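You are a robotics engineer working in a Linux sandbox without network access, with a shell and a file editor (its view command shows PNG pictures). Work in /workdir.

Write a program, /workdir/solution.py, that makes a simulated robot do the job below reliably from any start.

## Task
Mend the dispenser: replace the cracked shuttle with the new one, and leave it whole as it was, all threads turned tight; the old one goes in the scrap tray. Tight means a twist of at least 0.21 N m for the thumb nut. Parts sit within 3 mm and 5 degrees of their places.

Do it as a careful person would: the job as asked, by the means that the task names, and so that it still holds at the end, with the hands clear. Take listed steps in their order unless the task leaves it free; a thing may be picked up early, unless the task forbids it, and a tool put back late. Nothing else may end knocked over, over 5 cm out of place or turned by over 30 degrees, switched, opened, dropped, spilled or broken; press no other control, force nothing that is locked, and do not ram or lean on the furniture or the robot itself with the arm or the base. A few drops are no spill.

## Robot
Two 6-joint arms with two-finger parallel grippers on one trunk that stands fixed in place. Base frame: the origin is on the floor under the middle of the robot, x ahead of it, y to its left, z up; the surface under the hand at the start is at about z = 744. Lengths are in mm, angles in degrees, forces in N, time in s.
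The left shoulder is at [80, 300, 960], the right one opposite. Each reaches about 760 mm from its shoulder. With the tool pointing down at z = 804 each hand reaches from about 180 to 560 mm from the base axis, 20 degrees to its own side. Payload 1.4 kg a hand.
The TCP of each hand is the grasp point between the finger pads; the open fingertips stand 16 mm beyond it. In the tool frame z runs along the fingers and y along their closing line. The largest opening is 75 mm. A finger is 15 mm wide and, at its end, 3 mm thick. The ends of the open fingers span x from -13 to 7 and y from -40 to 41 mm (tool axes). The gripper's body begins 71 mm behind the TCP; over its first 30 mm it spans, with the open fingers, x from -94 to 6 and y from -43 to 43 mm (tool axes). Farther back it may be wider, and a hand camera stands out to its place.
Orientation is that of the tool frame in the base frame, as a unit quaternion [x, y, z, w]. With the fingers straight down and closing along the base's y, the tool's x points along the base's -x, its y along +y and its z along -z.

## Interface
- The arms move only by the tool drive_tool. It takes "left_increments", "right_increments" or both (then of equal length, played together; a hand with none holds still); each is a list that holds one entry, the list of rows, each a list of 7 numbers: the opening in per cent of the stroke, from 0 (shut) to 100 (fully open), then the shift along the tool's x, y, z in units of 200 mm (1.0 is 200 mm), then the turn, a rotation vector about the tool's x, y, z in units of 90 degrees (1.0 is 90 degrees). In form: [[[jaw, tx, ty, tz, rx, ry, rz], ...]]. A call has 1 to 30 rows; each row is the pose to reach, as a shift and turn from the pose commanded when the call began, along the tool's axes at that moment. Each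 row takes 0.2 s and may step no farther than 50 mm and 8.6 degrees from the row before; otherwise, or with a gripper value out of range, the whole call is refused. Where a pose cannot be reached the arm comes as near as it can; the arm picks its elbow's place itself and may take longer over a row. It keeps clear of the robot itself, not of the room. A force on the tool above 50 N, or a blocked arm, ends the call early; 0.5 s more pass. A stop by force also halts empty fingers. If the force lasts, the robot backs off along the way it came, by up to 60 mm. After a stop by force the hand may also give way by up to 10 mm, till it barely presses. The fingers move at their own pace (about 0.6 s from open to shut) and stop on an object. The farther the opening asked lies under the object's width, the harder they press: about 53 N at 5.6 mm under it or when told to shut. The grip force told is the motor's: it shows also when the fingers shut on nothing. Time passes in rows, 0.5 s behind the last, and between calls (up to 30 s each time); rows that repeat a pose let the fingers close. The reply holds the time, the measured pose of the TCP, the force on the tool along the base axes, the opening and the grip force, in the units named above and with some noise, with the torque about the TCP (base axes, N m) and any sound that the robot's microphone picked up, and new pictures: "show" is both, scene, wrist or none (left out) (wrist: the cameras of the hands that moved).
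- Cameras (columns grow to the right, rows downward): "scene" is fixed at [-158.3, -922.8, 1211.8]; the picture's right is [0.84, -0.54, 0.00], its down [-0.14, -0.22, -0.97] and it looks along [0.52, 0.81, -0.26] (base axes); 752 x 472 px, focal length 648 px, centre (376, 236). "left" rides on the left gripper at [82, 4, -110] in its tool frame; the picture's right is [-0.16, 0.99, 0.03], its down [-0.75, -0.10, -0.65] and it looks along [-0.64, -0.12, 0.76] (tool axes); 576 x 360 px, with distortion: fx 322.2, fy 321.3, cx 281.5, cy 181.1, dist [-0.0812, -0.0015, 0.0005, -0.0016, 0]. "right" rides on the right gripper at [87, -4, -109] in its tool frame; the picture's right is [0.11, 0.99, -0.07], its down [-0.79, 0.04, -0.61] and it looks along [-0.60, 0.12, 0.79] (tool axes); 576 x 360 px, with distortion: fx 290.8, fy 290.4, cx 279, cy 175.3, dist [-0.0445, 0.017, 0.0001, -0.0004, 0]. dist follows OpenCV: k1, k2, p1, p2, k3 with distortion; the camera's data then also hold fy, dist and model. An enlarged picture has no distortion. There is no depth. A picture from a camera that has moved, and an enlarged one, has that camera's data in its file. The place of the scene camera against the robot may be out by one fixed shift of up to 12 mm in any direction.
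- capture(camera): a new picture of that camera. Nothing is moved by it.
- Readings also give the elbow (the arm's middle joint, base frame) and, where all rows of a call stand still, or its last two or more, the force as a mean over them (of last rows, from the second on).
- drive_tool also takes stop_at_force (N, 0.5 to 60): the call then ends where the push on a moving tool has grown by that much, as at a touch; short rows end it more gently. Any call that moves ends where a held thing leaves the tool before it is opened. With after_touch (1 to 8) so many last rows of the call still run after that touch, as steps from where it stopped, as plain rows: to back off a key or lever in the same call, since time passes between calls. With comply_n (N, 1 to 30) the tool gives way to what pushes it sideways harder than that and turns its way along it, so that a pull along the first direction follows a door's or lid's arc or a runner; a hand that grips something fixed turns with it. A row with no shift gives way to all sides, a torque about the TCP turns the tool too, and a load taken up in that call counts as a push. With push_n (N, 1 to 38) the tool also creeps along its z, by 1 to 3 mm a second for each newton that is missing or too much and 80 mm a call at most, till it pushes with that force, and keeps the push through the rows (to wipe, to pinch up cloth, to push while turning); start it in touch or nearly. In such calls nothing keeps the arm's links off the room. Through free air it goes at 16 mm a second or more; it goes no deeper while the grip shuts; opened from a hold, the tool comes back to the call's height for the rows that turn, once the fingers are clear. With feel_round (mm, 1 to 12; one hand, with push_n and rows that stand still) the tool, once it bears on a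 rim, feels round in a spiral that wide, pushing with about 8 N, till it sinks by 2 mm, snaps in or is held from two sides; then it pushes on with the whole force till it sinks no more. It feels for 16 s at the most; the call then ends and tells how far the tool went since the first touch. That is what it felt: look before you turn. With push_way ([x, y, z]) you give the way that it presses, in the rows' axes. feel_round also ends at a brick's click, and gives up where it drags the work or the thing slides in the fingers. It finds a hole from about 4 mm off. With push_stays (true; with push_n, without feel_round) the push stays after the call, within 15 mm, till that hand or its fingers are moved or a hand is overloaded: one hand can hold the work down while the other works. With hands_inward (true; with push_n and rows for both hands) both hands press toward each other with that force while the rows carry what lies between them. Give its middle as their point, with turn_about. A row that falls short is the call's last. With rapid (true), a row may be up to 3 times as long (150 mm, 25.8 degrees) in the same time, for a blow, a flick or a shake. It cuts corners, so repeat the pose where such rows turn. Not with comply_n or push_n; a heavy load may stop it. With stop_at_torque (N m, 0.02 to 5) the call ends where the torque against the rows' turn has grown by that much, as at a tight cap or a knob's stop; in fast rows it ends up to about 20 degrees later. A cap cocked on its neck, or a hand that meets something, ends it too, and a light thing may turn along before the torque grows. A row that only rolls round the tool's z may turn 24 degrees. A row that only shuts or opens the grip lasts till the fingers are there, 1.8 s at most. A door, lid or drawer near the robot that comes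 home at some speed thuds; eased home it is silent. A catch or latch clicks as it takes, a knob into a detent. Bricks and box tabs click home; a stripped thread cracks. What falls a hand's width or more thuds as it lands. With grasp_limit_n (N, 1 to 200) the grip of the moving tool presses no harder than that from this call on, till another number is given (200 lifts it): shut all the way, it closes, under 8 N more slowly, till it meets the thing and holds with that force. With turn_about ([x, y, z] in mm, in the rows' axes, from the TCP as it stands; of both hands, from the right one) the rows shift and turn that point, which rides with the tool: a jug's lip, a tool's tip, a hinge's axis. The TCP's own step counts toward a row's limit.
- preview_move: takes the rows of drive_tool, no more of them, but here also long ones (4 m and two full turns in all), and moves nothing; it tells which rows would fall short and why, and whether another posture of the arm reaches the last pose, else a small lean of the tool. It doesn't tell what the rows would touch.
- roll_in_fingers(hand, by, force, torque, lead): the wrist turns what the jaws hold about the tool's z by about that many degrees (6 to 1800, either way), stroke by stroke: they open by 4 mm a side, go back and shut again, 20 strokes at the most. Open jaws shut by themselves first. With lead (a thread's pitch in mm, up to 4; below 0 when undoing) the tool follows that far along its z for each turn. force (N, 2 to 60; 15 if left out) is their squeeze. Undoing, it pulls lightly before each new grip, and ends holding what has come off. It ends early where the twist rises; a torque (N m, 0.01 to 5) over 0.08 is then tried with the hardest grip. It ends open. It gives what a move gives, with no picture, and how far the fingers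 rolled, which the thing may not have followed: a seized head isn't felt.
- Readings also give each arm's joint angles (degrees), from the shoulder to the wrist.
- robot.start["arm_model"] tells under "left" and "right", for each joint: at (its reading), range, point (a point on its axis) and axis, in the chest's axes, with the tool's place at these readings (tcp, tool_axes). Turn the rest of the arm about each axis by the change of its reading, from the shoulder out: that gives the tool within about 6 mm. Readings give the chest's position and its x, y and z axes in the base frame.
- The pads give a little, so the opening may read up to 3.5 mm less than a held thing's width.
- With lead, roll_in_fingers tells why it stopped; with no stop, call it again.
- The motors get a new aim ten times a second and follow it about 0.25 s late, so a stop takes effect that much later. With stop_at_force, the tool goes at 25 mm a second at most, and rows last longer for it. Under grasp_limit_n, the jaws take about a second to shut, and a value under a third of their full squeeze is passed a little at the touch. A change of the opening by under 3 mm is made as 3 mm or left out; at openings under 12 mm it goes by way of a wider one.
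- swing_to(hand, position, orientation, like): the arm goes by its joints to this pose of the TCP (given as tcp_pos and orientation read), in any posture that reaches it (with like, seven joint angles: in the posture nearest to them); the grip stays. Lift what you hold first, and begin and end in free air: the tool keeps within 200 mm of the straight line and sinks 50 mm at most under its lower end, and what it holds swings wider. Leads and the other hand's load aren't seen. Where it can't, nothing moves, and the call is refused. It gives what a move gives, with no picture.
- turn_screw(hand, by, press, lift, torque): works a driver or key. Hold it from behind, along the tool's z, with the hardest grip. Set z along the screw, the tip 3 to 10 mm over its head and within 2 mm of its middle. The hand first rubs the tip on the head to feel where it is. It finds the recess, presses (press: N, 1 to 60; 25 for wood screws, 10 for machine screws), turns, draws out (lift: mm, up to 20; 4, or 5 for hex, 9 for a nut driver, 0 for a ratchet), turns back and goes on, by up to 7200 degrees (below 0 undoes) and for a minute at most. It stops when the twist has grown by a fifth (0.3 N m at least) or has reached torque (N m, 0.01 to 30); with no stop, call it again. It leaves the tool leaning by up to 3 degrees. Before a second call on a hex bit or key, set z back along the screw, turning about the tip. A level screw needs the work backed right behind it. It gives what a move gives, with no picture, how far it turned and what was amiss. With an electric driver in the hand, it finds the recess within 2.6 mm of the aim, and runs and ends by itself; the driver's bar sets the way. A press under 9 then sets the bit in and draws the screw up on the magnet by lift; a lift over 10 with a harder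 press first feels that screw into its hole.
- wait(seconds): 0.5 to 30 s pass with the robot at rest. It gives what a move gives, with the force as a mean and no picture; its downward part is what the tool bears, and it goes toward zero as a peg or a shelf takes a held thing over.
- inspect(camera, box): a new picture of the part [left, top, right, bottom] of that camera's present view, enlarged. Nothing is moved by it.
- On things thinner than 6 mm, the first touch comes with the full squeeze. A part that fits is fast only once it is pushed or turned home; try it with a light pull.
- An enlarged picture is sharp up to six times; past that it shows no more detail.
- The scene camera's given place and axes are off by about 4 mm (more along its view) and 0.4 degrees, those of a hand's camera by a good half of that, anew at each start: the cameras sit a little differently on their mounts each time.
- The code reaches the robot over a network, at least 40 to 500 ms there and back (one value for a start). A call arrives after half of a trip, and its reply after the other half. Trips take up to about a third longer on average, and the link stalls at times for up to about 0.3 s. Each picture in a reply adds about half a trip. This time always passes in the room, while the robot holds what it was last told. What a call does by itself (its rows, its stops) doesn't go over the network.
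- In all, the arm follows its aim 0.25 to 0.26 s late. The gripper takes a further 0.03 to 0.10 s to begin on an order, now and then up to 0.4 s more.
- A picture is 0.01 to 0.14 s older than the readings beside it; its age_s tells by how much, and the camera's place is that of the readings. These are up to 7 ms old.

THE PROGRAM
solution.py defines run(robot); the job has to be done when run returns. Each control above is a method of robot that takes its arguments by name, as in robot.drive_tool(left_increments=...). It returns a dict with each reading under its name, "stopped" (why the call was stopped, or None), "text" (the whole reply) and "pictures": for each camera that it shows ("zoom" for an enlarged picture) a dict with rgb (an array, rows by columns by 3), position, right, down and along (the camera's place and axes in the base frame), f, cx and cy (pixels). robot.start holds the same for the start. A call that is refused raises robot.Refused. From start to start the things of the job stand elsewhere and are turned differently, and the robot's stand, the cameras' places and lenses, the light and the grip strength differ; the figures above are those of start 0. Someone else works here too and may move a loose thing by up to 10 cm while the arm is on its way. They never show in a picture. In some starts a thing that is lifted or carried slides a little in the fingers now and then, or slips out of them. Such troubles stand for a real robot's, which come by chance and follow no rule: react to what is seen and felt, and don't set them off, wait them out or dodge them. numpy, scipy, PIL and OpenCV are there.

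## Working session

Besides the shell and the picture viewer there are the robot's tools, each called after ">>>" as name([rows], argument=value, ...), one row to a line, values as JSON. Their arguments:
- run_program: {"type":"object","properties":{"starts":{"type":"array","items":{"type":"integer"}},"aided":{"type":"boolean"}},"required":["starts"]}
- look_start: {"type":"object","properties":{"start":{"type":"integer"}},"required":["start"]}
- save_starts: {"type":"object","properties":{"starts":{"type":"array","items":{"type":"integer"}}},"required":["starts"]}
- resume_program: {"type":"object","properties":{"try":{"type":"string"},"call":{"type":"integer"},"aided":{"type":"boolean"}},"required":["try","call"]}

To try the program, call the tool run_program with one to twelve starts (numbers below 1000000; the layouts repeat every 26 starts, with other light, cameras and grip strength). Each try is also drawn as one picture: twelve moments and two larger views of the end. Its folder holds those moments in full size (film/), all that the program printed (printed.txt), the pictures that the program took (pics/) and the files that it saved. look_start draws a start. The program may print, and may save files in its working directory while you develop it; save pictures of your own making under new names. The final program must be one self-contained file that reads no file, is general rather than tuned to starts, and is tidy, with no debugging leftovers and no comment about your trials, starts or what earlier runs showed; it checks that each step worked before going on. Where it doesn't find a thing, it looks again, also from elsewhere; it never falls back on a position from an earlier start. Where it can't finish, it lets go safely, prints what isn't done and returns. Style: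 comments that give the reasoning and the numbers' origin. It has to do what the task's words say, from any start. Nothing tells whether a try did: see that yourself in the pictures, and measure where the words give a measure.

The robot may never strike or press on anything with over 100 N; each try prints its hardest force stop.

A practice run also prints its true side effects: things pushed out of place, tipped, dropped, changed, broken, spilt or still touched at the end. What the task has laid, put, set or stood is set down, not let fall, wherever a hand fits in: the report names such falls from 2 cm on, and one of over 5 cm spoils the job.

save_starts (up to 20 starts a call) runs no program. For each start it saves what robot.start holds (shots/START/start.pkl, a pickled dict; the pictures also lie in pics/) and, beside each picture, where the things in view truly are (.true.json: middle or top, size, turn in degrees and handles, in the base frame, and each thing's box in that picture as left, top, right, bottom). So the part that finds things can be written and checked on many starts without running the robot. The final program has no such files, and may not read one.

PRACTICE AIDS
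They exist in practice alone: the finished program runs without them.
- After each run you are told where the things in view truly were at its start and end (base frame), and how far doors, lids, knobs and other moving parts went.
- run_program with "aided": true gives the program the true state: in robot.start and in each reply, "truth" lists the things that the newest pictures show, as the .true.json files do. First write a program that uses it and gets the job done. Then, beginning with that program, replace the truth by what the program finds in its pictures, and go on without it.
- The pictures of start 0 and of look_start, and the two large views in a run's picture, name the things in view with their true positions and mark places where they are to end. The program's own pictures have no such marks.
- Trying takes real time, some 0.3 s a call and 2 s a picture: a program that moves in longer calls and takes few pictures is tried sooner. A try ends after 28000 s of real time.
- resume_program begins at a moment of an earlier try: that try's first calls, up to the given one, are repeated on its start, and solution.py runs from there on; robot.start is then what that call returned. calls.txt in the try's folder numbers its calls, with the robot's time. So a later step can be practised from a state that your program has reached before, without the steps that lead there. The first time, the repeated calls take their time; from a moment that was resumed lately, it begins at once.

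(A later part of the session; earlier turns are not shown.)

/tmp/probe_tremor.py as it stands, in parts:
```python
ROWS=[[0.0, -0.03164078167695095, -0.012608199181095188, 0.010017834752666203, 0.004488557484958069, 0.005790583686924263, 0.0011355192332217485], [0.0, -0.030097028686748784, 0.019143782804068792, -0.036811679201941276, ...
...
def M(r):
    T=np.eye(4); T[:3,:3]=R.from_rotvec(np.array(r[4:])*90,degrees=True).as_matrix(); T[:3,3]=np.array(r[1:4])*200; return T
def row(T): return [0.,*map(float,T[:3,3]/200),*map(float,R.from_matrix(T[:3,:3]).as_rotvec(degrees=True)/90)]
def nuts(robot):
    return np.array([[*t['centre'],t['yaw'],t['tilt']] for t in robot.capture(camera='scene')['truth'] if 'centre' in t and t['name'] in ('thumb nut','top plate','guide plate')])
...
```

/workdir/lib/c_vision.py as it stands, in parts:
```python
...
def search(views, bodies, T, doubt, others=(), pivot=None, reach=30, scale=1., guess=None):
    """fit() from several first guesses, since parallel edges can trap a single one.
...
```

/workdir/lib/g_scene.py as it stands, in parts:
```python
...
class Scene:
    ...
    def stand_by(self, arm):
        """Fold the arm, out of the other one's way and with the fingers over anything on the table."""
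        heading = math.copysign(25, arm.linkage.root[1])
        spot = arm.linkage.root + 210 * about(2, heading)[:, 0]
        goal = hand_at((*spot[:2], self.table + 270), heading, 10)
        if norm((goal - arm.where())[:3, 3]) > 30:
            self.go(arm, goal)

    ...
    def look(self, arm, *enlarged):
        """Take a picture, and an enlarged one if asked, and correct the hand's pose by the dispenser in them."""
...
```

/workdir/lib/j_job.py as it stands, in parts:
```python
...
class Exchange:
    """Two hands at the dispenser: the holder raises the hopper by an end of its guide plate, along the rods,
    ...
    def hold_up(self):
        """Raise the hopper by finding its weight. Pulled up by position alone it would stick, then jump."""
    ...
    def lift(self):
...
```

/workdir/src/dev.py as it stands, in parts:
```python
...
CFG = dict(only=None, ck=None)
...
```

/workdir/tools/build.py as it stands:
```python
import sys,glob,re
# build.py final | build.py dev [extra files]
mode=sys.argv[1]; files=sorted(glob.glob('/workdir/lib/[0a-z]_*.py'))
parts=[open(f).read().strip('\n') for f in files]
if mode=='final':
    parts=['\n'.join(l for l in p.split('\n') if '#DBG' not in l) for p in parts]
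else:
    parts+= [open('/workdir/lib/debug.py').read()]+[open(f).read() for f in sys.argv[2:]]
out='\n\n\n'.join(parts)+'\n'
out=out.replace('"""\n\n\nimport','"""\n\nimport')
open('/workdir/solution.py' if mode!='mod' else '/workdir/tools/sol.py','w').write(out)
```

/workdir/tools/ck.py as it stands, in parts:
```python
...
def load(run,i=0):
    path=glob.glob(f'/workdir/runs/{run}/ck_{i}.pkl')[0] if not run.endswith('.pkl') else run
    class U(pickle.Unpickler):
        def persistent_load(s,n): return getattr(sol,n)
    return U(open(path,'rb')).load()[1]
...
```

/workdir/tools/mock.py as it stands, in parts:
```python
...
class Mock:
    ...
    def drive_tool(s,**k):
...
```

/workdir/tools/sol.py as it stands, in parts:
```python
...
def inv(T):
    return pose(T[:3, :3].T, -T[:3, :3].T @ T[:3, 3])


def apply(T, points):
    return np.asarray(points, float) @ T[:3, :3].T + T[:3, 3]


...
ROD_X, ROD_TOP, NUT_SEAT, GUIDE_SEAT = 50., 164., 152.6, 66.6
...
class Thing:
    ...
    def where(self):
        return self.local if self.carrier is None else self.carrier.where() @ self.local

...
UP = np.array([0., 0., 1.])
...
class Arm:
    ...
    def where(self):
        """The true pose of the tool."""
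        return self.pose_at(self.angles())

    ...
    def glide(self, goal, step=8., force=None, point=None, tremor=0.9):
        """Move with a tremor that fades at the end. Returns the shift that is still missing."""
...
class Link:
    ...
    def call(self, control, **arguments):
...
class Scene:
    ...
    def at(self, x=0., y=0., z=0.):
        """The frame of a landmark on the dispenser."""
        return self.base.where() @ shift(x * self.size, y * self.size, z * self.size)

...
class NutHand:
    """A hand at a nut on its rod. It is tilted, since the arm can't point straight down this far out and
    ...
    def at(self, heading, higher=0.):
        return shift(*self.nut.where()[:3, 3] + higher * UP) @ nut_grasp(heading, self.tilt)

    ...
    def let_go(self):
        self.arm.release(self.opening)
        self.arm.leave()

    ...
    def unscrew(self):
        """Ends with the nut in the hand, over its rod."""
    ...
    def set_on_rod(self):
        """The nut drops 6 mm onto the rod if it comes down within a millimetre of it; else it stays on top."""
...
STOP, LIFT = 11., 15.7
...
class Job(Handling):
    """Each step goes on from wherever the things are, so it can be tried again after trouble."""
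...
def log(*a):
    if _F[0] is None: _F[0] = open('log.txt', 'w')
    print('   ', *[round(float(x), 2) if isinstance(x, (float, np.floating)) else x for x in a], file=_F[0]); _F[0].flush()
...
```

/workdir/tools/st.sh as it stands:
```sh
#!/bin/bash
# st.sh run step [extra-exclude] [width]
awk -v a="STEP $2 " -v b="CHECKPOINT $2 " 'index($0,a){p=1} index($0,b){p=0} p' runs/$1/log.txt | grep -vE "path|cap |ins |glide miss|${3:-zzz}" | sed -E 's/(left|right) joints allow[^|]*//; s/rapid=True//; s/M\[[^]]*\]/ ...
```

```bash
cd /workdir && cat > /tmp/gaps.py <<'E'
import pickle,glob,sys,re,numpy as np
out=[]
for f in sorted(glob.glob(f'/workdir/runs/0*/rec.pkl')):
    try: rec=pickle.load(open(f,'rb')); L=open(f.replace('rec.pkl','log.txt')).read()
    except Exception: continue
    a=re.search(r'CHECKPOINT 2 call (\d+)',L); b=re.search(r'CHECKPOINT 4 call (\d+)',L)
    if not a or 'CHECKPOINT 0' not in L: continue
    lo,hi=int(a[1]),int(b[1]) if b else 9999; G=[]
    for i,(c,_,r) in enumerate(rec):
        if not lo<=i+1<=hi or c!='capture': continue
        d=[t for t in r.get('truth',[]) if 'centre' in t]; N=[t for t in d if t['name']=='thumb nut']; P=[t for t in d if t['name']=='top plate']
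        if len(N)<2 or not P: continue
        k=P[0]['size'][0]/126; y=np.radians(P[0]['yaw']); R=np.array([[np.cos(y),np.sin(y)],[-np.sin(y),np.cos(y)]])
        p=[R@(np.array(n['centre'])-P[0]['centre'])[:2] for n in N]
        G.append([[np.hypot(abs(q[0])-50*k,q[1]),q[1],q[0],(n['yaw']-P[0]['yaw'])%360] for q,n in zip(p,N)])
    if G:
        g=np.median(G[:12],0); e=re.search(r'EXCHANGE \S+ (\w+) (\S+)',L)
        for j in (0,1): out.append((round(g[j,0]-15.4*k,1),round(g[j,0],1),round(g[j,1],1),int(g[j,3]),f.split('/')[-2][:3]+'_'+f.split('/')[-2][9:],j,'H' if e and np.sign(g[j,2])==int(e[2]) else '-'))
for o in sorted(out)[:24]: print(*o)
print(len(out),np.percentile([o[0] for o in out],[25,50,75,95]))
print([tuple(map(str,o)) for o in out if o[4] in('020_108','022_123','024_131','024_137')])
E
python3 /tmp/gaps.py; sed -n 1,162p lib/i_nuts.py
```

```text
2.1 16.9 -0.8 148 023_123 0 H
3.4 17.8 -0.2 123 023_127 0 -
4.2 19.6 -0.4 48 020_114 0 -
4.3 19.5 0.8 192 024_129 1 H
4.5 20.8 -0.6 293 023_111 0 -
4.5 20.8 -0.6 296 024_137 0 -
4.7 19.0 0.5 39 024_132 0 -
4.7 19.3 0.6 75 024_131 0 -
4.8 19.8 2.0 157 022_124 0 H
5.2 19.5 -0.4 76 023_122 1 H
5.2 20.0 0.4 147 022_123 0 H
5.4 20.2 0.5 271 022_110 0 H
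5.5 20.5 0.0 42 023_128 0 -
5.5 20.9 0.5 271 024_133 0 H
5.6 21.8 -1.1 287 022_111 0 -
5.7 20.4 1.2 299 020_105 0 -
5.8 20.5 1.2 235 022_119 1 -
5.9 20.2 -0.6 69 022_122 1 H
5.9 21.1 -1.0 152 020_113 1 -
6.2 20.8 -0.4 275 022_116 1 H
6.3 20.6 0.2 170 020_106 1 H
6.3 20.6 0.2 276 024_135 0 -
6.4 21.2 1.9 29 018_19 0 H
6.5 20.8 -0.6 215 020_109 1 H
94 [ 6.5    7.6    9.1   10.105]
[('7.1', '23.0', '1.0', '121', '020_108', '0', 'H'), ('7.8', '23.7', '0.3', '123', '020_108', '1', '-'), ('5.2', '20.0', '0.4', '147', '022_123', '0', 'H'), ('9.3', '24.0', '-1.1', '70', '022_123', '1', '-'), ('4.7', '19.3', '0.6', '75', '024_131', '0', '-'), ('9.9', '24.6', '0.8', '77', '024_131', '1', 'H'), ('4.5', '20.8', '-0.6', '296', '024_137', '0', '-'), ('9.5', '25.8', '0.5', '269', '024_137', '1', 'H')]
# ---------------------------------------------------------------------------
# The thumb nuts
# ---------------------------------------------------------------------------

PITCH = 1.  # of a 6 mm thread
# Twists (N m) for stops, which go by what lies beyond the joints' friction. A free nut stays under SNUG.
# TIGHT is half as much again as the task asks, and about what the pads can hold on the nut's rim.
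SNUG, ASKED, TIGHT = 0.1, 0.21, 0.33
# A single reading of the twist includes the joints' friction, up to 0.2 N m on a free nut.
STIFF = 0.35
# A nut that is off waits on the top plate, midway between its rod and the knob: this part of the way to the rod.
BERTH = 0.56


class NutHand:
    """A hand at a nut on its rod. It is tilted, since the arm can't point straight down this far out and
    this high, and so it turns the nut by swinging round it, stroke by stroke."""

    def __init__(self, scene, nut, rod):
        self.scene, self.nut, self.rod = scene, nut, rod
        seat, options = scene.at(rod, 0, NUT_SEAT)[:3, 3], []
        for arm, tilt in itertools.product(scene.arms, (25, 33, 41)):
            room = scene.room(arm, *scene.things, alone=True)
            headings = bearing(seat - arm.linkage.root) + np.arange(-80, 81, 5)
            free = [room.merit([shift(*seat + z * UP) @ nut_grasp(h, tilt) for z in (0, 20)], 42) > 0.5 for h in headings]
            for good, run in itertools.groupby(zip(free, headings), key=lambda entry: entry[0]):
                run = [heading for _, heading in run]
                options.append((good * (run[-1] - run[0]) - 1.5 * tilt, arm, tilt, run[0], run[-1]))
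        _, self.arm, self.tilt, self.low, self.high = max(options, key=lambda option: option[0])
        if max(option[0] for option in options) < -20:
            raise Trouble("neither arm can turn the nut where it is")
        self.middle, self.opening = (self.low + self.high) / 2, nut.width + 17
        self.press = 4.
        log('NUTHAND', self.arm.side, self.tilt, self.low, self.high)  #DBG
        if nut.carrier is not scene.other(self.arm):
            scene.stand_by(scene.other(self.arm))

    @property
    def rise(self):
        """How far the nut stands over its seat."""
        return self.nut.local[2, 3] - NUT_SEAT * self.scene.size

    @rise.setter
    def rise(self, height):
        self.nut.put(self.scene.at(self.rod, 0, NUT_SEAT) @ shift(z=height), self.scene.base)

    def heading(self):
        return self.middle + wrap(bearing(self.arm.where()[:3, 1]) - 90 - self.middle)

    def at(self, heading, higher=0.):
        return shift(*self.nut.where()[:3, 3] + higher * UP) @ nut_grasp(heading, self.tilt)

    def arc(self, start, end, pace, press=0.):
        count = max(1, math.ceil(abs(end - start) / pace))
        return [self.arm.pressing(self.at(h), -press * UP) for h in np.linspace(start, end, count + 1)[1:]]

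    def measure(self, closely=False):
        """See where the hand is, and how high the nut stands."""
        views = self.scene.look(self.arm, *[apply(self.nut.where(), 5 * UP), 70] * closely)
        if not self.scene.refine(views, self.nut, (0.2, 0.2, 3, 0.5, 0.5, 0.01)):
            raise Trouble("the thumb nut isn't seen on its rod")
        self.rise = self.rise
        log('RISE', self.rise)  #DBG

    def approach(self, heading):
        self.scene.go(self.arm, self.at(heading, 30), self.opening)
        self.measure()
        self.arm.move(self.at(heading, 24))
        self.arm.way_out = 30 * UP
        self.arm.settle(self.at(heading, 1), 2.5)

    def stroke(self, start, end, press=0., pace=20.):
        """Open, swing to the start, shut and turn the nut to the end."""
        now = self.heading()
        back, turn = self.arc(now, start, 20), self.arc(start, end, pace, press)
        loosen = self.arc(now, now, 1) * 2 if self.arm.opening == 0 else []
        openings = [0, self.opening][:len(loosen)] + [self.opening] * (len(back) + 1) + [0] * (len(turn) + 1)
        self.arm.play(loosen + back + back[-1:] * 2 + turn, openings)
        if not self.arm.holds(self.nut.width):
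            raise Trouble("the fingers have missed the thumb nut")
        self.rise += PITCH * (end - start) / 360
        log('  twist', self.twist())  #DBG

    def twist(self):
        return self.arm.twist(self.nut.where()[:3, 3])

    def let_go(self):
        self.arm.release(self.opening)
        self.arm.leave()

    def stood_firm(self, before):
        """Whether the dispenser has kept its pose. It stands free, so if not, it is pressed down harder from now on."""
        self.measure()
        turned = abs(offset(before, self.scene.base.where())[5]) > 3
        self.press += 8 * turned
        if self.press > 20:
            raise Trouble("the dispenser turns along with the thumb nut")
        return not turned

    def break_loose(self):
        """The first turn is short, in case the dispenser turns along."""
        while True:
            before = self.scene.base.where()
            self.stroke(self.middle - 8, self.middle, self.press, 2)
            self.arm.play(self.arc(self.heading(), self.heading(), 1))
            if self.stood_firm(before):
                return

    def unscrew(self):
        """Ends with the nut in the hand, over its rod."""
        self.approach(self.middle - 8)
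        self.break_loose()
        aside = self.handy(self.scene.at(BERTH * self.rod, 0, NUT_SEAT)[:3, 3])
        turned = measured = 0.
        while turned < 12 * 360:
            self.stroke(self.low, self.high)
            turned += self.high - self.low
            if turned - measured > 600:
                self.measure()
                measured = turned
            # Five to seven turns of thread hold it.
            if (self.rise > 4.4 or turned > 6 * 360) and self.lift_off(aside, turned > 7.5 * 360):
                return
        raise Trouble("the thumb nut doesn't come off")

    def lift_off(self, heading, surely):
        """Try the nut with a light pull: on its thread it gives under 2 mm. A harder one would walk the dispenser."""
        def pull(higher, force):
            self.arm.play([self.arm.pressing(self.at(heading, higher), force * UP)] * 2)
            log('PULL', self.rise, self.arm.where()[2, 3] - height)  #DBG
            return self.arm.where()[2, 3] - height

        self.stroke(heading, heading)
        grasp, height = inv(self.arm.where()) @ self.nut.where(), self.arm.where()[2, 3]
        if (pull(4, 3) < 2.8 and not surely) or pull(14, 0.5) < 6:
            return False
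        self.nut.put(upright((self.arm.where() @ grasp)[:3, 3], self.heading() - 90), self.arm)
        return True

    def handy(self, point):
        """The heading from which the fingers have most room around a nut at this point."""
        room, headings = self.scene.room(self.arm, self.nut), np.arange(self.low + 5, self.high - 4, 5)
        merits = [room.merit([shift(*point + z * UP) @ nut_grasp(h, self.tilt) for z in (8, 30)], self.nut.width + 12)
                  - abs(h - self.middle) / 500 for h in headings]
        return headings[np.argmax(merits)]

    def carry(self, x):
        """Bring the held nut over a place on the top plate. It passes close over the rod, so a slip is no great fall.

        Returns the hand's heading.
        """
        scene, arm = self.scene, self.arm
        heading = np.clip(self.heading(), self.low + 5, self.high - 5)
        here, there = self.nut.where()[:3, 3], scene.at(x, 0, ROD_TOP)[:3, 3] + 4 * UP
        goal = self.upright_at(there, heading) @ inv(self.nut.local)
        if norm(there - here) > 60:
            scene.go(arm, shift(z=15) @ goal)
        elif here[2] < there[2] - 1:
            arm.settle(shift(*(here - there)[:2]) @ goal, 2)
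        arm.way_out = 20 * UP
        arm.settle(goal, 2)
        return heading
```

```bash
cd /workdir && F='s/rapid=True//; s/M\[[^]]*\]//; s/drive //; s/ +/ /g; s/\[ /[/g'; awk '/#250 /{p=1} /#258 /{p=0} p' runs/022_start123/log.txt | grep -v "glide miss" | sed -E "$F" | cut -c1-140; echo; awk '/#250 /{p=1} /#264 /{p=0} p' runs/020_start108/log.txt | grep -v "glide miss" | sed -E "$F" | cut -c1-140; bash tools/st.sh 024_start137 1 | tail -22
```

```text
 #250 R 11r t615.0 p[384.6,143.7,823.0] F[-2.0,6.4,-0.1] w29.9 g52.5 
 ENTER 1.6 2 -0.67
 #251 R 7r t617.4 p[379.1,145.4,823.2] F[0.3,0.6,-0.4] w29.9 g52.8 
 #252 cap right
 #253 ins right
 look right 0.74 res [1.32 -0.92 0.7 -0.31 1.26 0.66] moved [2.18 0.66]
 refine hopper 0.78 [-7.29 0. -3.92 0. 5.23 0. ]
 GAP 3.36 5.21
 TROUBLE fitting the new shuttle the left arm can't reach [533. 188. 834.]
 #254 R 1r t620.5 p[378.1,144.1,823.5] F[-1.5,-8.0,-0.2] w29.9 g52.8 
 EXCHANGE 1.0 left -1 66 0
 PLAN 0.91 right tilt 48.67 [0.01 -53.41 19.42] None
 TROUBLE fitting the new shuttle the left arm can't reach [531. 233. 855.]
 EXCHANGE 1.0 left -1 66 0
 PLAN 0.91 right tilt 48.67 [0.01 -53.41 19.42] None
 path 4 -7.44 -7.44
 #255 L 17r t625.5 p[248.1,388.6,1017.6] F[-2.2,-1.0,-14.4] w49.0 g50.5 heard: thud, thud, thud
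 path 2 1.65 1.65
 #256 R 1r t626.8 p[361.2,142.5,826.3] F[3.0,9.1,-2.4] w29.9 g52.8 
 #257 cap right
 look lost 0.47
 TROUBLE fitting the new shuttle the dispenser isn't seen where it was
 EXCHANGE 1.0 left -1 66 0
 PLAN 0.91 right tilt 48.67 [0.01 -53.41 19.42] None
 path 2 20.93 20.93

 #250 cap left
 look left 0.85 res [4.58 1.56 -1.02 0.92 0.32 -0.95] moved [3.94 0.95]
 #251 L 10r t573.3 p[456.9,240.2,826.7] F[0.6,-0.5,-3.0] w53.3 g60.2 heard: thud
 LIFT 1.5 8.28 5.5
 #252 L 7r t575.7 p[456.3,238.1,831.4] F[-3.9,-2.1,-2.2] w53.3 g59.6 
 LIFT 2.63 2.81 5.5
 #253 L 6r t577.8 p[456.4,238.6,832.5] F[3.3,2.5,-4.4] w53.3 g59.8 
 LIFT 3.01 1.43 5.5
 #254 L 6r t579.9 p[457.0,238.0,833.2] F[2.6,1.3,-3.7] w53.3 g59.9 
 LIFT 3.21 0.53 5.5
 #255 R 8r t581.3 p[301.5,150.1,828.1] F[3.4,7.7,1.2] w32.4 g60.5 right hand out of reach, approached as far as the arm can: row 2 (row 2: t
 #256 swing R like=[67.3, 43.6, 0.0, 82.6, 28.7, 117.8, 46.8] t582.4 p[301.5,150.0,827.7] F[0.8,-0.6,-0.9] w32.4 g59.9 
 TROUBLE fitting the new shuttle the right arm stopped: it fell short
 #257 R 1r t583.5 p[300.5,146.5,827.4] F[-0.2,-1.4,-1.2] w32.4 g59.6 
 #258 L 10r t586.5 p[456.9,239.3,818.4] F[-2.1,0.6,-2.1] w53.3 g60.0 
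 #259 L 2r t588.0 p[456.2,238.8,817.8] F[-0.6,1.2,-0.1] w68.2 g0.0 
 #260 L 4r t589.7 p[442.8,280.8,835.3] F[-2.3,-2.0,-0.4] w68.2 g0.0 
 path 2 23.29 23.29
 #261 L 11r t592.8 p[254.5,388.1,1020.5] F[2.2,1.7,2.1] w68.2 g0.1 
 EXCHANGE 0.8 left -1 61
 PLAN 0.83 right tilt 42.01 [0.4 -59.73 21.84] None
 path 2 -0.97 -0.97
 #262 R 1r t594.1 p[300.5,144.9,843.8] F[1.8,4.9,-1.2] w32.4 g59.7 
 #263 cap right
 look right 0.9 res [0.2 1.93 -0.58 -0.13 0.3 -0.59] moved [0.65 0.59]
 refine new shuttle 0.91 [-0.16 0.05 0.04 0.06 0.07 0.17]
 path 2 22.91 22.91
 #69 L 12r t174.3 p[538.4,197.0,927.8] F[-3.08,-0.11,-0.77] w24.7 g59.1 
 twist 0.05
 #70 L 2r t175.3 p[538.6,197.3,928.6] F[-8.4,-0.5,-7.7] w24.7 g59.2 
 PULL 5.62 0.85
 #71 L 13r t178.9 p[535.6,189.7,927.6] F[-0.5,1.0,0.5] w25.0 g58.5 
 twist -0.06
 #72 L 12r t182.3 p[538.0,197.5,928.8] F[-3.03,0.6,-0.32] w25.0 g58.9 
 twist 0.02
 #73 L 2r t183.3 p[540.7,196.9,937.0] F[3.1,-0.8,0.3] w25.0 g59.1 
 PULL 6.04 8.12
 #74 L 2r t184.2 p[536.8,198.0,944.0] F[-5.2,0.4,-3.7] w25.0 g59.4 
 PULL 6.04 15.24
 look left 0.91 res [-0.95 -1.38 -0.95 0.1 0.18 -0.64] moved [2.24 0.64]
 refine thumb nut 0.92 [-0.42 -0.84 -0.11 1.95 0.15 -0. ]
 #76 L 8r t186.8 p[537.0,175.5,938.9] F[1.7,-0.3,1.0] w25.0 g59.5 
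 #77 L 7r t188.8 p[536.6,175.5,927.5] F[2.9,-0.6,-0.3] w25.0 g59.3 
 #78 L 7r t190.8 p[537.0,175.3,923.1] F[1.1,0.5,2.4] w25.0 g58.6 
 RESTS -0.28
 #79 L 2r t192.0 p[536.9,175.3,923.4] F[3.6,-0.4,1.6] w37.1 g0.0 
 #80 L 2r t193.2 p[535.2,177.0,952.9] F[-12.9,1.8,-4.0] w37.1 g0.2 
 look left 0.91 res [-1.27 -1.11 -0.49 0.14 0.22 -0.61] moved [2.24 0.61]
 refine thumb nut 0.99 [-0.96 -1.81 0.07 0.39 0.01 0. ]
```

```bash
cd /workdir && python3 - <<'E'
s=open('/tmp/probe_tremor.py').read().split('def run')[0]
open('/workdir/solution.py','w').write(s+'''
def run(robot):
    U=np.array(ROWS[-1]); cur=[0.]; z0=robot.start['left_tcp_pos'][2]
    def go(ss):
        r=robot.drive_tool(left_increments=[[row(np.linalg.inv(M(U*cur[0]))@M(U*s)) for s in ss]],rapid=True); cur[0]=ss[-1]
        if 'heard' in r['text']: print('HEARD')
        return round(r['left_tcp_pos'][2]-z0,1)
    ss=np.arange(0.3,1.55,0.1); up=[go([s]) for s in ss]; down=[go([s]) for s in ss[::-1]][::-1]; print(up,down)
    last=nuts(robot)
    for lo,hi in ((0,4),(9,15),(4,8.5)):
        a,b=np.interp(lo,np.maximum.accumulate(down),ss),np.interp(hi,np.maximum.accumulate(up),ss)
        go(list(np.linspace(cur[0],a,5))); print('range',go([b]*2),go([a]*2))
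        for k in range(12):
            for j in range(5): go([(a+b)/2,b,b,(a+b)/2,a,a]*5)
            n=nuts(robot)
            if n.shape!=last.shape or np.abs(n-last)[:,[0,1,3]].max()>2.5: print(lo,k,n.astype(int).tolist()[2:]); last=n
''')
E
```

```text
(no output)
```

>>> resume_program(try="024_start137", call=361, aided=true)

```text
start 137: the program ran to its end; ended at 1940 s after 252 calls; force stops 0; side effects: mend shuttle is still touched; mend guide is still touched; picture: runs/029_start137/film.png
truly, at the start (base frame, mm): dispenser base middle [532.0, 144.0, 824.0], turned -91.0 degrees; shuttle middle [482.0, -33.0, 754.0], turned -140.0 degrees; guide plate middle [537.0, 144.0, 812.0], turned -91.0 degrees; pink hopper cone middle [537.0, 144.0, 822.0], turned -91.0 degrees; hopper tube middle [537.0, 144.0, 853.0], turned -91.0 degrees; top plate middle [537.0, 144.0, 901.0], turned -91.0 degrees; thumb nut middle [539.0, 196.0, 907.0], turned -91.0 degrees; thumb nut middle [536.0, 91.0, 907.0], turned -91.0 degrees; cracked shuttle middle [541.0, 144.0, 806.0], turned -91.0 degrees; scrap tray top [514.0, -184.0, 741.0], turned -102.0 degrees; scrap tray middle [514.0, -184.0, 752.0], turned -102.0 degrees; folded pink t-shirt middle [482.0, -597.0, 768.0], turned -89.0 degrees; folded pink t-shirt middle [486.0, -605.0, 748.0], turned -92.0 degrees; kit leaflet middle [766.0, -482.0, 876.0], turned 103.0 degrees
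truly, at the end (base frame, mm): dispenser base middle [530.0, 145.0, 824.0], turned -91.0 degrees; shuttle middle [408.0, 143.0, 806.0], turned -89.0 degrees; guide plate middle [536.0, 145.0, 813.0], turned -91.0 degrees; pink hopper cone middle [536.0, 146.0, 823.0], turned -94.0 degrees; hopper tube middle [536.0, 146.0, 854.0], turned -92.0 degrees; top plate middle [536.0, 145.0, 902.0], turned -91.0 degrees; thumb nut middle [535.0, 176.0, 908.0], turned -157.0 degrees; thumb nut middle [534.0, 118.0, 907.0], turned 178.0 degrees; cracked shuttle middle [517.0, -182.0, 757.0], turned -113.0 degrees; scrap tray top [514.0, -184.0, 741.0], turned -102.0 degrees; dispenser leaflet middle [810.0, -18.0, 876.0], turned -91.0 degrees; spinner leaflet middle [817.0, 422.0, 876.0], turned 89.0 degrees; scrap tray middle [514.0, -184.0, 752.0], turned -102.0 degrees
[1.0, 0.8, 1.3, 1.2, 3.1, 3.6, 4.2, 5.3, 6.7, 10.4, 13.6, 15.3, 18.0] [1.3, 1.9, 3.5, 5.8, 8.0, 10.7, 11.6, 11.9, 12.2, 15.8, 16.1, 17.8, 17.9]
range 5.2 0.5
range 13.4 8.1
9 5 [[535, 174, 913, -158, 3], [534, 116, 911, 178, 3]]
range 10.0 5.7
4 4 [[535, 177, 908, -157, 0], [535, 118, 908, 178, 0]]
```

```bash
cd /workdir && python3 - <<'E'
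s=open('/workdir/solution.py').read().split('    ss=np.arange')[0]
open('/workdir/solution.py','w').write(s+'''
    last=nuts(robot)
    slow=list(np.linspace(0,.8,14)); fast=[.3,.6,.9,.9,.6,.3,0,0,0,0]; high=[1.1,1.3,1.5,1.5,1.5,1.3,1.1,.9,.9,.9]
    for name,ss,count in (('slow',slow+slow[::-1]+[0,0],16),('fast',fast*3,12),('high',high*3,12)):
        if name=='high': go([.3,.6,.9])
        for k in range(count):
            for j in range(5): z=go(ss)
            n=nuts(robot)
            if n.shape!=last.shape or np.abs(n-last)[:,[0,1,3]].max()>2.5: print(name,k,z,n.astype(int).tolist()[2:]); last=n
''')
E
```

```text
(no output)
```

>>> resume_program(try="024_start137", call=361, aided=true)

```text
start 137: the program ran to its end; ended at 2042 s after 242 calls; force stops 0; side effects: mend nut on the floor; mend shuttle is still touched; mend guide is still touched; picture: runs/030_start137/film.png
truly, at the start (base frame, mm): dispenser base middle [532.0, 144.0, 824.0], turned -91.0 degrees; shuttle middle [482.0, -33.0, 754.0], turned -140.0 degrees; guide plate middle [537.0, 144.0, 812.0], turned -91.0 degrees; pink hopper cone middle [537.0, 144.0, 822.0], turned -91.0 degrees; hopper tube middle [537.0, 144.0, 853.0], turned -91.0 degrees; top plate middle [537.0, 144.0, 901.0], turned -91.0 degrees; thumb nut middle [539.0, 196.0, 907.0], turned -91.0 degrees; thumb nut middle [536.0, 91.0, 907.0], turned -91.0 degrees; cracked shuttle middle [541.0, 144.0, 806.0], turned -91.0 degrees; scrap tray top [514.0, -184.0, 741.0], turned -102.0 degrees; scrap tray middle [514.0, -184.0, 752.0], turned -102.0 degrees; folded pink t-shirt middle [482.0, -597.0, 768.0], turned -89.0 degrees; folded pink t-shirt middle [486.0, -605.0, 748.0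], turned -92.0 degrees; kit leaflet middle [766.0, -482.0, 876.0], turned 103.0 degrees
truly, at the end (base frame, mm): dispenser base middle [530.0, 144.0, 824.0], turned -91.0 degrees; shuttle middle [407.0, 143.0, 803.0], turned -89.0 degrees; guide plate middle [536.0, 145.0, 821.0], turned -91.0 degrees; pink hopper cone middle [536.0, 145.0, 831.0], turned -92.0 degrees; hopper tube middle [536.0, 144.0, 862.0], turned -92.0 degrees; top plate middle [536.0, 143.0, 909.0], turned -91.0 degrees; thumb nut middle [536.0, 120.0, 914.0], turned 168.0 degrees; cracked shuttle middle [517.0, -182.0, 757.0], turned -113.0 degrees; scrap tray top [514.0, -184.0, 741.0], turned -102.0 degrees; dispenser leaflet middle [810.0, -18.0, 876.0], turned -91.0 degrees; spinner leaflet middle [817.0, 422.0, 876.0], turned 89.0 degrees; scrap tray middle [514.0, -184.0, 752.0], turned -102.0 degrees
HEARD
fast 5 0.2 [[418, 861, 11, 122, 87], [535, 120, 907, 169, 0]]
fast 6 0.2 [[-238, 577, 11, 26, 90], [535, 120, 907, 169, 0]]
high 1 14.6 [[-238, 577, 11, 26, 90], [535, 117, 919, 169, 1]]
high 8 14.9 [[-238, 577, 11, 26, 90], [535, 120, 917, 169, 3]]
```

```bash
cd /workdir && cat src/dev.py; sed -n 190,259p lib/i_nuts.py; grep CHECKPOINT runs/024_start13[17]/log.txt
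```

```text
import os
CFG = dict(only=None, ck=None)
def run(robot):
    try:
        job = restore(robot, CFG['ck']) if CFG['ck'] else Job(robot)
        steps = list(enumerate(job.steps())); first = getattr(job, 'done', 0)
        for i, (name, step) in steps[first:]:
            if CFG['only'] is not None and i not in CFG['only']: continue
            log('STEP', i, name)
            if not job.attempt(name, step):
                job.give_up(); print('Not done', name); return
            job.done = i + 1; checkpoint(job, str(i)); job.kept = None
        job.fold(); print('Done; size', round(job.size, 3), 'real', round(time.time() - _T0))
    except Exception:
        log(traceback.format_exc()); print('crash', traceback.format_exc()[-400:])
    finally: dump()
    def set_on_rod(self):
        """The nut drops 6 mm onto the rod if it comes down within a millimetre of it; else it stays on top."""
        scene, arm = self.scene, self.arm
        heading = self.carry(self.rod)

        def over(height, aside=0 * UP):
            top = scene.at(self.rod, 0, ROD_TOP)[:3, 3]
            return self.upright_at(top + aside + height * UP, heading) @ inv(self.nut.local)

        for attempt in range(12):
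            # The first tries go to the place seen, the later ones round it in a widening spiral.
            aside = 0.6 * math.sqrt(max(attempt - 1, 0)) * about(2, 137 * attempt)[:, 0]
            if attempt % 3 == 0:
                if not scene.see_load(scene.look(arm, scene.at(self.rod, 0, ROD_TOP + 3)[:3, 3], 65), self.nut):
                    raise Trouble("the thumb nut lies askew in the fingers")
            arm.settle(over(3, aside), 1.)
            miss = arm.glide(over(-4, aside), 2.5, -UP, tremor=0.6)
            scene.feel_load(self.nut)
            log('PECK', attempt, miss)  #DBG
            if miss[2] > -1.5:
                self.rise = (ROD_TOP - NUT_SEAT) * scene.size - 6
                arm.way_out = 30 * UP
                return
            arm.move(over(6))
        raise Trouble("the thumb nut doesn't go onto its rod")

    def screw(self, way):
        """Screw the nut down by so many mm. Returns whether it ran freely."""
        angle = 360 * way / PITCH
        count = math.ceil(angle / (self.high - self.low))
        for _ in range(count):
            self.stroke(self.middle + angle / count / 2, self.middle - angle / count / 2, 1.5)
            if self.twist() > STIFF:
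                return False
        return True

    def run_down(self):
        """Screw the nut down to just over the plate. Alone it can't be tightened: it would only tip the plate.

        Its height is seen to 0.7 mm, so it is left that far up.
        """
        for _ in range(6):
            if self.rise < 2.6:
                self.screw(self.rise - 0.7)
                return
            if not self.screw(min(self.rise - 1.6, 2)):
                self.stroke(self.low, self.high)  # it has begun crooked
            self.measure(bool(self.rise < 2.6))
        raise Trouble(f"the thumb nut stays {self.rise:.1f} mm over the plate")

    def wring(self, twist, angle, pace):
        """Turn the nut on until the twist is reached. Returns how far it went; infinity if the angle wasn't enough."""
        start = min(self.high, self.middle + angle / 2)
        self.approach(start)
        before = self.scene.base.where()
        self.stroke(start, start, self.press)
        turn, start = self.arc(start, 2 * self.middle - start, pace, self.press), self.heading()
        stopped = self.arm.play(turn, stop_at_torque=twist)
        turned = start - self.heading() if stopped else math.inf
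        log('WRING', stopped, start - self.heading(), twist)  #DBG
        self.let_go()
        if not stopped and twist > SNUG:
            self.stood_firm(before)
        return turned

    def slacken(self, angle):
        self.approach(self.middle - angle / 2)
        self.stroke(self.middle - angle / 2, self.middle + angle / 2, self.press, 3)
        log('WRING', True, -angle, 0.1)  #DBG
        self.let_go()
runs/024_start131/log.txt:    CHECKPOINT 0 call 40 real 171.28
runs/024_start131/log.txt:    CHECKPOINT 1 call 83 real 395.35
runs/024_start131/log.txt:    CHECKPOINT 2 call 122 real 632.98
runs/024_start131/log.txt:    CHECKPOINT 3 call 222 real 965.89
runs/024_start137/log.txt:    CHECKPOINT 0 call 41 real 163.14
runs/024_start137/log.txt:    CHECKPOINT 1 call 81 real 387.43
runs/024_start137/log.txt:    CHECKPOINT 2 call 122 real 618.47
runs/024_start137/log.txt:    CHECKPOINT 3 call 235 real 982.88
runs/024_start137/log.txt:    CHECKPOINT 4 call 465 real 1875.75
```

```bash
cd /workdir && cat > src/probe_e.py <<'E'
def _loosen(self, nut, rod):
    hand = NutHand(self, nut, rod); hand.unscrew(); hand.set_on_rod(); hand.let_go()
def _nuts(self):
    th = [t for t in self.link.call('capture', camera='scene')['truth'] if 'centre' in t]
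    return np.array([[*t['centre'], t['tilt']] for t in th if t['name'] in ('thumb nut', 'top plate')])
def _cycle(self):
    ex = Exchange(self, self.old); rng = np.random.default_rng(1); ref = _nuts(self); print(ref.tolist())
    self.stand_by(ex.puller); ex.lift(); arm = ex.holder; bad = 0
    for k in range(60):
        for j in range(2):
            raised = self.at(*rng.uniform(-1.5, 1.5, 2), LIFT + rng.uniform(-1, 1))
            arm.glide(raised @ inv(self.hopper.local), 5, ex.weight * UP, apply(raised, GUIDE_SEAT * self.size * UP), 0.8)
        up = _nuts(self) - ref
        arm.glide(self.base.where() @ inv(self.hopper.local), 6, 0.5 * UP, tremor=0.7)
        down = _nuts(self) - ref
        log('CYCLE', k, up.astype(int).tolist(), down.astype(int).tolist())
        if np.abs(down[1:, 2]).max() > 2: print(k, up.astype(int).tolist(), down.astype(int).tolist()); bad += 1
        if bad > 9 or np.abs(down[:, :3]).max() > 30: break
        if k % 5 == 0: self.look(arm)
        ex.hold_up()
Job.take_off, Job.scrap = _loosen, _cycle
CFG['only'] = [0, 1, 2, 3]
E
python3 tools/build.py dev src/dev.py src/probe_e.py
```

```text
(no output)
```

>>> run_program(starts=[137,131,108,126], aided=true)

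```text
start 137: the program ran to its end; ended at 1890 s after 1046 calls; force stops 0; side effects: none; picture: runs/031_start137/film.png
truly, at the start (base frame, mm): dispenser base middle [532.0, 144.0, 824.0], turned -91.0 degrees; shuttle middle [482.0, -33.0, 754.0], turned -140.0 degrees; guide plate middle [537.0, 144.0, 812.0], turned -91.0 degrees; pink hopper cone middle [537.0, 144.0, 822.0], turned -91.0 degrees; hopper tube middle [537.0, 144.0, 853.0], turned -91.0 degrees; top plate middle [537.0, 144.0, 901.0], turned -91.0 degrees; thumb nut middle [539.0, 196.0, 907.0], turned -91.0 degrees; thumb nut middle [536.0, 91.0, 907.0], turned -91.0 degrees; cracked shuttle middle [541.0, 144.0, 806.0], turned -91.0 degrees; scrap tray top [514.0, -184.0, 741.0], turned -102.0 degrees; scrap tray middle [514.0, -184.0, 752.0], turned -102.0 degrees; folded pink t-shirt middle [482.0, -597.0, 768.0], turned -89.0 degrees; folded pink t-shirt middle [486.0, -605.0, 748.0], turned -92.0 degrees; kit leaflet middle [766.0, -482.0, 876.0], turned 103.0 degrees
truly, at the end (base frame, mm): dispenser base middle [531.0, 142.0, 824.0], turned -91.0 degrees; shuttle middle [482.0, -33.0, 754.0], turned -140.0 degrees; guide plate middle [537.0, 142.0, 812.0], turned -90.0 degrees; pink hopper cone middle [537.0, 142.0, 822.0], turned -91.0 degrees; hopper tube middle [536.0, 143.0, 853.0], turned -88.0 degrees; top plate middle [536.0, 143.0, 901.0], turned -91.0 degrees; thumb nut middle [537.0, 195.0, 912.0], turned -172.0 degrees; thumb nut middle [536.0, 90.0, 913.0], turned -160.0 degrees; cracked shuttle middle [540.0, 142.0, 806.0], turned -91.0 degrees; scrap tray top [514.0, -184.0, 741.0], turned -102.0 degrees; folded pink t-shirt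 middle [482.0, -597.0, 768.0], turned -89.0 degrees; folded pink t-shirt middle [486.0, -605.0, 748.0], turned -92.0 degrees; scrap tray middle [514.0, -184.0, 752.0], turned -102.0 degrees
[[537.0, 144.0, 901.0, 0.0], [538.0, 196.0, 913.0, 0.0], [535.0, 91.0, 913.0, 0.0]]
Trouble in scrapping the cracked shuttle: the hopper doesn't rise as it should.
[[536.0, 144.0, 901.0, 0.0], [537.0, 196.0, 913.0, 0.0], [535.0, 90.0, 913.0, 0.0]]
Trouble in scrapping the cracked shuttle: the hopper doesn't rise as it should.
[[537.0, 143.0, 901.0, 0.0], [537.0, 195.0, 913.0, 0.0], [536.0, 90.0, 913.0, 0.0]]
Trouble in scrapping the cracked shuttle: the hopper doesn't rise as it should.
[[536.0, 143.0, 901.0, 0.0], [537.0, 195.0, 913.0, 0.0], [536.0, 90.0, 913.0, 0.0]]
Trouble in scrapping the cracked shuttle: the hopper doesn't rise as it should.
[[537.0, 142.0, 901.0, 0.0], [537.0, 195.0, 913.0, 0.0], [536.0, 90.0, 913.0, 0.0]]
Trouble in scrapping the cracked shuttle: the hopper doesn't rise as it should.
[[537.0, 143.0, 901.0, 0.0], [537.0, 195.0, 913.0, 0.0], [536.0, 90.0, 913.0, 0.0]]
Trouble in scrapping the cracked shuttle: the hopper doesn't rise as it should.
[[537.0, 143.0, 901.0, 0.0], [537.0, 195.0, 913.0, 0.0], [536.0, 90.0, 913.0, 0.0]]
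Trouble in scrapping the cracked shuttle: the hopper doesn't rise as it should.
Not done scrapping the cracked shuttle

start 131: the program ran to its end; ended at 523 s after 225 calls; force stops 0; side effects: mend funnel on the floor; mend nut on the floor; mend guide is still touched; picture: runs/031_start131/film.png
truly, at the start (base frame, mm): dispenser base middle [506.0, 147.0, 816.0], turned -97.0 degrees; shuttle middle [642.0, 201.0, 752.0], turned 18.0 degrees; guide plate middle [511.0, 146.0, 805.0], turned -97.0 degrees; pink hopper cone middle [511.0, 146.0, 814.0], turned -97.0 degrees; hopper tube middle [511.0, 146.0, 842.0], turned -97.0 degrees; top plate middle [511.0, 146.0, 885.0], turned -97.0 degrees; thumb nut middle [517.0, 194.0, 890.0], turned -97.0 degrees; thumb nut middle [506.0, 99.0, 890.0], turned -97.0 degrees; cracked shuttle middle [514.0, 146.0, 800.0], turned -97.0 degrees; scrap tray top [542.0, -167.0, 742.0], turned -73.0 degrees; scrap tray middle [542.0, -167.0, 753.0], turned -73.0 degrees; folded pink t-shirt middle [499.0, -558.0, 768.0], turned -89.0 degrees; folded pink t-shirt middle [503.0, -565.0, 748.0], turned -91.0 degrees
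truly, at the end (base frame, mm): dispenser base middle [492.0, 115.0, 816.0], turned -96.0 degrees; shuttle middle [666.0, 210.0, 752.0], turned 52.0 degrees; guide plate middle [248.0, -399.0, 982.0], turned 154.0 degrees; pink hopper cone middle [222.0, -522.0, 706.0], turned 56.0 degrees; hopper tube middle [529.0, -75.0, 762.0], turned 71.0 degrees; top plate middle [677.0, 150.0, 756.0], turned 48.0 degrees; thumb nut middle [631.0, 169.0, 750.0], turned 135.0 degrees; thumb nut middle [-311.0, 824.0, 10.0], turned -2.0 degrees; cracked shuttle middle [500.0, 114.0, 800.0], turned -96.0 degrees; scrap tray top [542.0, -167.0, 742.0], turned -73.0 degrees; folded pink t-shirt middle [499.0, -558.0, 768.0], turned -89.0 degrees; folded pink t-shirt middle [503.0, -565.0, 748.0], turned -91.0 degrees
[[511.0, 147.0, 885.0, 0.0], [516.0, 194.0, 896.0, 0.0], [505.0, 100.0, 896.0, 0.0]]
Trouble in scrapping the cracked shuttle: the hopper doesn't rise as it should.
[[511.0, 146.0, 885.0, 0.0], [516.0, 194.0, 896.0, 0.0], [505.0, 100.0, 896.0, 0.0]]
Trouble in scrapping the cracked shuttle: the hopper doesn't rise as it should.
[[511.0, 146.0, 885.0, 0.0], [516.0, 194.0, 896.0, 0.0], [505.0, 100.0, 896.0, 0.0]]
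Trouble in scrapping the cracked shuttle: the hopper doesn't rise as it should.
[[510.0, 146.0, 885.0, 0.0], [511.0, 183.0, 894.0, 47.0], [500.0, 114.0, 895.0, 90.0]]
0 [[0, 1, 14, 2], [2, 7, 9, -45], [-811, 710, -885, 0]] [[1, 0, 2, 1], [1, 0, 1, 0], [-811, 710, -885, 0]]
Done; size 0.947 real 1061

start 108: the program ran to its end; ended at 1070 s after 470 calls; force stops 0; side effects: mend guide is still touched; mend cracked does not stay where it was left; mend cover does not stay where it was left; picture: runs/031_start108/film.png
truly, at the start (base frame, mm): dispenser base middle [465.0, 187.0, 820.0], turned -77.0 degrees; shuttle middle [391.0, -6.0, 751.0], turned 35.0 degrees; guide plate middle [471.0, 188.0, 809.0], turned -77.0 degrees; pink hopper cone middle [471.0, 188.0, 818.0], turned -77.0 degrees; hopper tube middle [471.0, 188.0, 849.0], turned -77.0 degrees; top plate middle [471.0, 188.0, 896.0], turned -77.0 degrees; thumb nut middle [459.0, 239.0, 901.0], turned -77.0 degrees; thumb nut middle [483.0, 138.0, 901.0], turned -77.0 degrees; cracked shuttle middle [474.0, 189.0, 803.0], turned -77.0 degrees; scrap tray top [478.0, -242.0, 739.0], turned -105.0 degrees; scrap tray middle [478.0, -242.0, 749.0], turned -105.0 degrees; folded pink t-shirt middle [393.0, -677.0, 765.0], turned -94.0 degrees; dispenser leaflet middle [764.0, -125.0, 874.0], turned -95.0 degrees; folded pink t-shirt middle [397.0, -685.0, 745.0], turned -96.0 degrees; spinner leaflet middle [805.0, 314.0, 874.0], turned 85.0 degrees
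truly, at the end (base frame, mm): dispenser base middle [282.0, 390.0, 927.0], turned 23.0 degrees; shuttle middle [391.0, -6.0, 751.0], turned 35.0 degrees; guide plate middle [281.0, 396.0, 929.0], turned 21.0 degrees; pink hopper cone middle [290.0, 401.0, 936.0], turned 24.0 degrees; hopper tube middle [311.0, 412.0, 957.0], turned 21.0 degrees; top plate middle [342.0, 429.0, 987.0], turned 23.0 degrees; thumb nut middle [414.0, 308.0, 743.0], turned 22.0 degrees; thumb nut middle [378.0, 205.0, 748.0], turned 46.0 degrees; cracked shuttle middle [267.0, 392.0, 915.0], turned 23.0 degrees; scrap tray top [478.0, -242.0, 739.0], turned -105.0 degrees; scrap tray middle [478.0, -242.0, 749.0], turned -105.0 degrees; folded pink t-shirt middle [393.0, -677.0, 765.0], turned -94.0 degrees; folded pink t-shirt middle [397.0, -685.0, 745.0], turned -96.0 degrees
[[470.0, 189.0, 896.0, 0.0], [458.0, 239.0, 908.0, 0.0], [482.0, 138.0, 908.0, 0.0]]
15 [[-1, 1, 21, 0], [-1, 1, 15, 0], [-1, 3, 15, 0]] [[-1, 2, 20, 0], [0, 0, 13, 0], [-2, 3, 13, 0]]
20 [[-1, -1, 13, 2], [1, -12, 8, 2], [-1, 0, 5, 2]] [[0, 0, 1, 1], [3, -14, -3, 16], [0, 0, 0, 0]]
21 [[-1, -1, 13, 2], [1, -13, 8, 2], [0, 1, 4, 2]] [[0, -1, 2, 2], [3, -15, -4, 2], [0, 0, 0, 0]]
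22 [[0, -1, 14, 3], [3, -17, 9, 3], [0, 0, 5, 3]] [[0, -1, 1, 2], [3, -16, -4, 2], [0, 0, 0, 0]]
23 [[0, -2, 13, 3], [2, -17, 8, 3], [0, 0, 4, 3]] [[0, -1, 2, 2], [3, -16, -4, 2], [0, 0, 0, 0]]
24 [[0, -2, 12, 3], [3, -17, 8, 3], [0, 0, 4, 3]] [[0, -1, 1, 2], [3, -16, -4, 2], [0, 0, 0, 0]]
25 [[0, -2, 13, 3], [3, -17, 9, 3], [0, 0, 5, 3]] [[0, -1, 2, 2], [3, -17, -3, 2], [0, 0, 0, 0]]
26 [[0, -1, 13, 3], [4, -17, 8, 3], [0, 0, 4, 3]] [[-1, -1, 1, 1], [3, -16, -4, 1], [0, 0, 0, 0]]
27 [[0, -1, 19, 2], [3, -17, 14, 2], [0, 1, 11, 2]] [[0, -1, 1, 2], [3, -17, -4, 2], [0, 0, 0, 0]]
28 [[0, -2, 12, 3], [3, -18, 8, 3], [0, 0, 4, 3]] [[0, -1, 2, 2], [3, -17, -4, 2], [0, 0, 0, 0]]
Done; size 1.034 real 3327

start 126: the program ran to its end; ended at 753 s after 359 calls; force stops 0; side effects: none; picture: runs/031_start126/film.png
truly, at the start (base frame, mm): dispenser base middle [512.0, 139.0, 826.0], turned -101.0 degrees; shuttle middle [553.0, -23.0, 761.0], turned -136.0 degrees; guide plate middle [517.0, 138.0, 815.0], turned -101.0 degrees; pink hopper cone middle [517.0, 138.0, 824.0], turned -101.0 degrees; hopper tube middle [517.0, 138.0, 853.0], turned -101.0 degrees; top plate middle [517.0, 138.0, 897.0], turned -101.0 degrees; thumb nut middle [526.0, 186.0, 902.0], turned -101.0 degrees; thumb nut middle [508.0, 90.0, 902.0], turned -101.0 degrees; cracked shuttle middle [520.0, 138.0, 809.0], turned -101.0 degrees; scrap tray top [515.0, -157.0, 750.0], turned -108.0 degrees; scrap tray middle [515.0, -157.0, 762.0], turned -108.0 degrees; folded pink t-shirt middle [464.0, -583.0, 776.0], turned -90.0 degrees; folded pink t-shirt middle [468.0, -590.0, 756.0], turned -93.0 degrees; kit leaflet middle [781.0, -465.0, 885.0], turned 77.0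 degrees
truly, at the end (base frame, mm): dispenser base middle [511.0, 139.0, 826.0], turned -101.0 degrees; shuttle middle [553.0, -23.0, 761.0], turned -136.0 degrees; guide plate middle [516.0, 138.0, 815.0], turned -101.0 degrees; pink hopper cone middle [515.0, 138.0, 824.0], turned -101.0 degrees; hopper tube middle [516.0, 139.0, 853.0], turned -100.0 degrees; top plate middle [516.0, 138.0, 897.0], turned -101.0 degrees; thumb nut middle [525.0, 186.0, 908.0], turned -31.0 degrees; thumb nut middle [507.0, 90.0, 908.0], turned -27.0 degrees; cracked shuttle middle [519.0, 138.0, 809.0], turned -101.0 degrees; scrap tray top [515.0, -157.0, 750.0], turned -108.0 degrees; folded pink t-shirt middle [464.0, -583.0, 776.0], turned -90.0 degrees; folded pink t-shirt middle [468.0, -590.0, 756.0], turned -93.0 degrees; scrap tray middle [515.0, -157.0, 762.0], turned -108.0 degrees
[[517.0, 139.0, 897.0, 0.0], [525.0, 187.0, 908.0, 0.0], [508.0, 91.0, 908.0, 0.0]]
Trouble in scrapping the cracked shuttle: the hopper doesn't rise as it should.
[[517.0, 138.0, 897.0, 0.0], [525.0, 187.0, 908.0, 0.0], [508.0, 91.0, 908.0, 0.0]]
Trouble in scrapping the cracked shuttle: the hopper doesn't rise as it should.
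[[517.0, 138.0, 897.0, 0.0], [525.0, 187.0, 908.0, 0.0], [507.0, 91.0, 908.0, 0.0]]
Trouble in scrapping the cracked shuttle: the hopper doesn't rise as it should.
[[516.0, 138.0, 897.0, 0.0], [525.0, 187.0, 908.0, 0.0], [507.0, 91.0, 908.0, 0.0]]
Trouble in scrapping the cracked shuttle: the hopper doesn't rise as it should.
[[516.0, 138.0, 897.0, 0.0], [525.0, 187.0, 908.0, 0.0], [507.0, 90.0, 908.0, 0.0]]
Trouble in scrapping the cracked shuttle: the hopper doesn't rise as it should.
[[516.0, 138.0, 897.0, 0.0], [525.0, 186.0, 908.0, 0.0], [507.0, 90.0, 908.0, 0.0]]
Trouble in scrapping the cracked shuttle: the hopper doesn't rise as it should.
[[516.0, 138.0, 897.0, 0.0], [525.0, 186.0, 908.0, 0.0], [507.0, 90.0, 908.0, 0.0]]
Trouble in scrapping the cracked shuttle: the hopper doesn't rise as it should.
Not done scrapping the cracked shuttle
```

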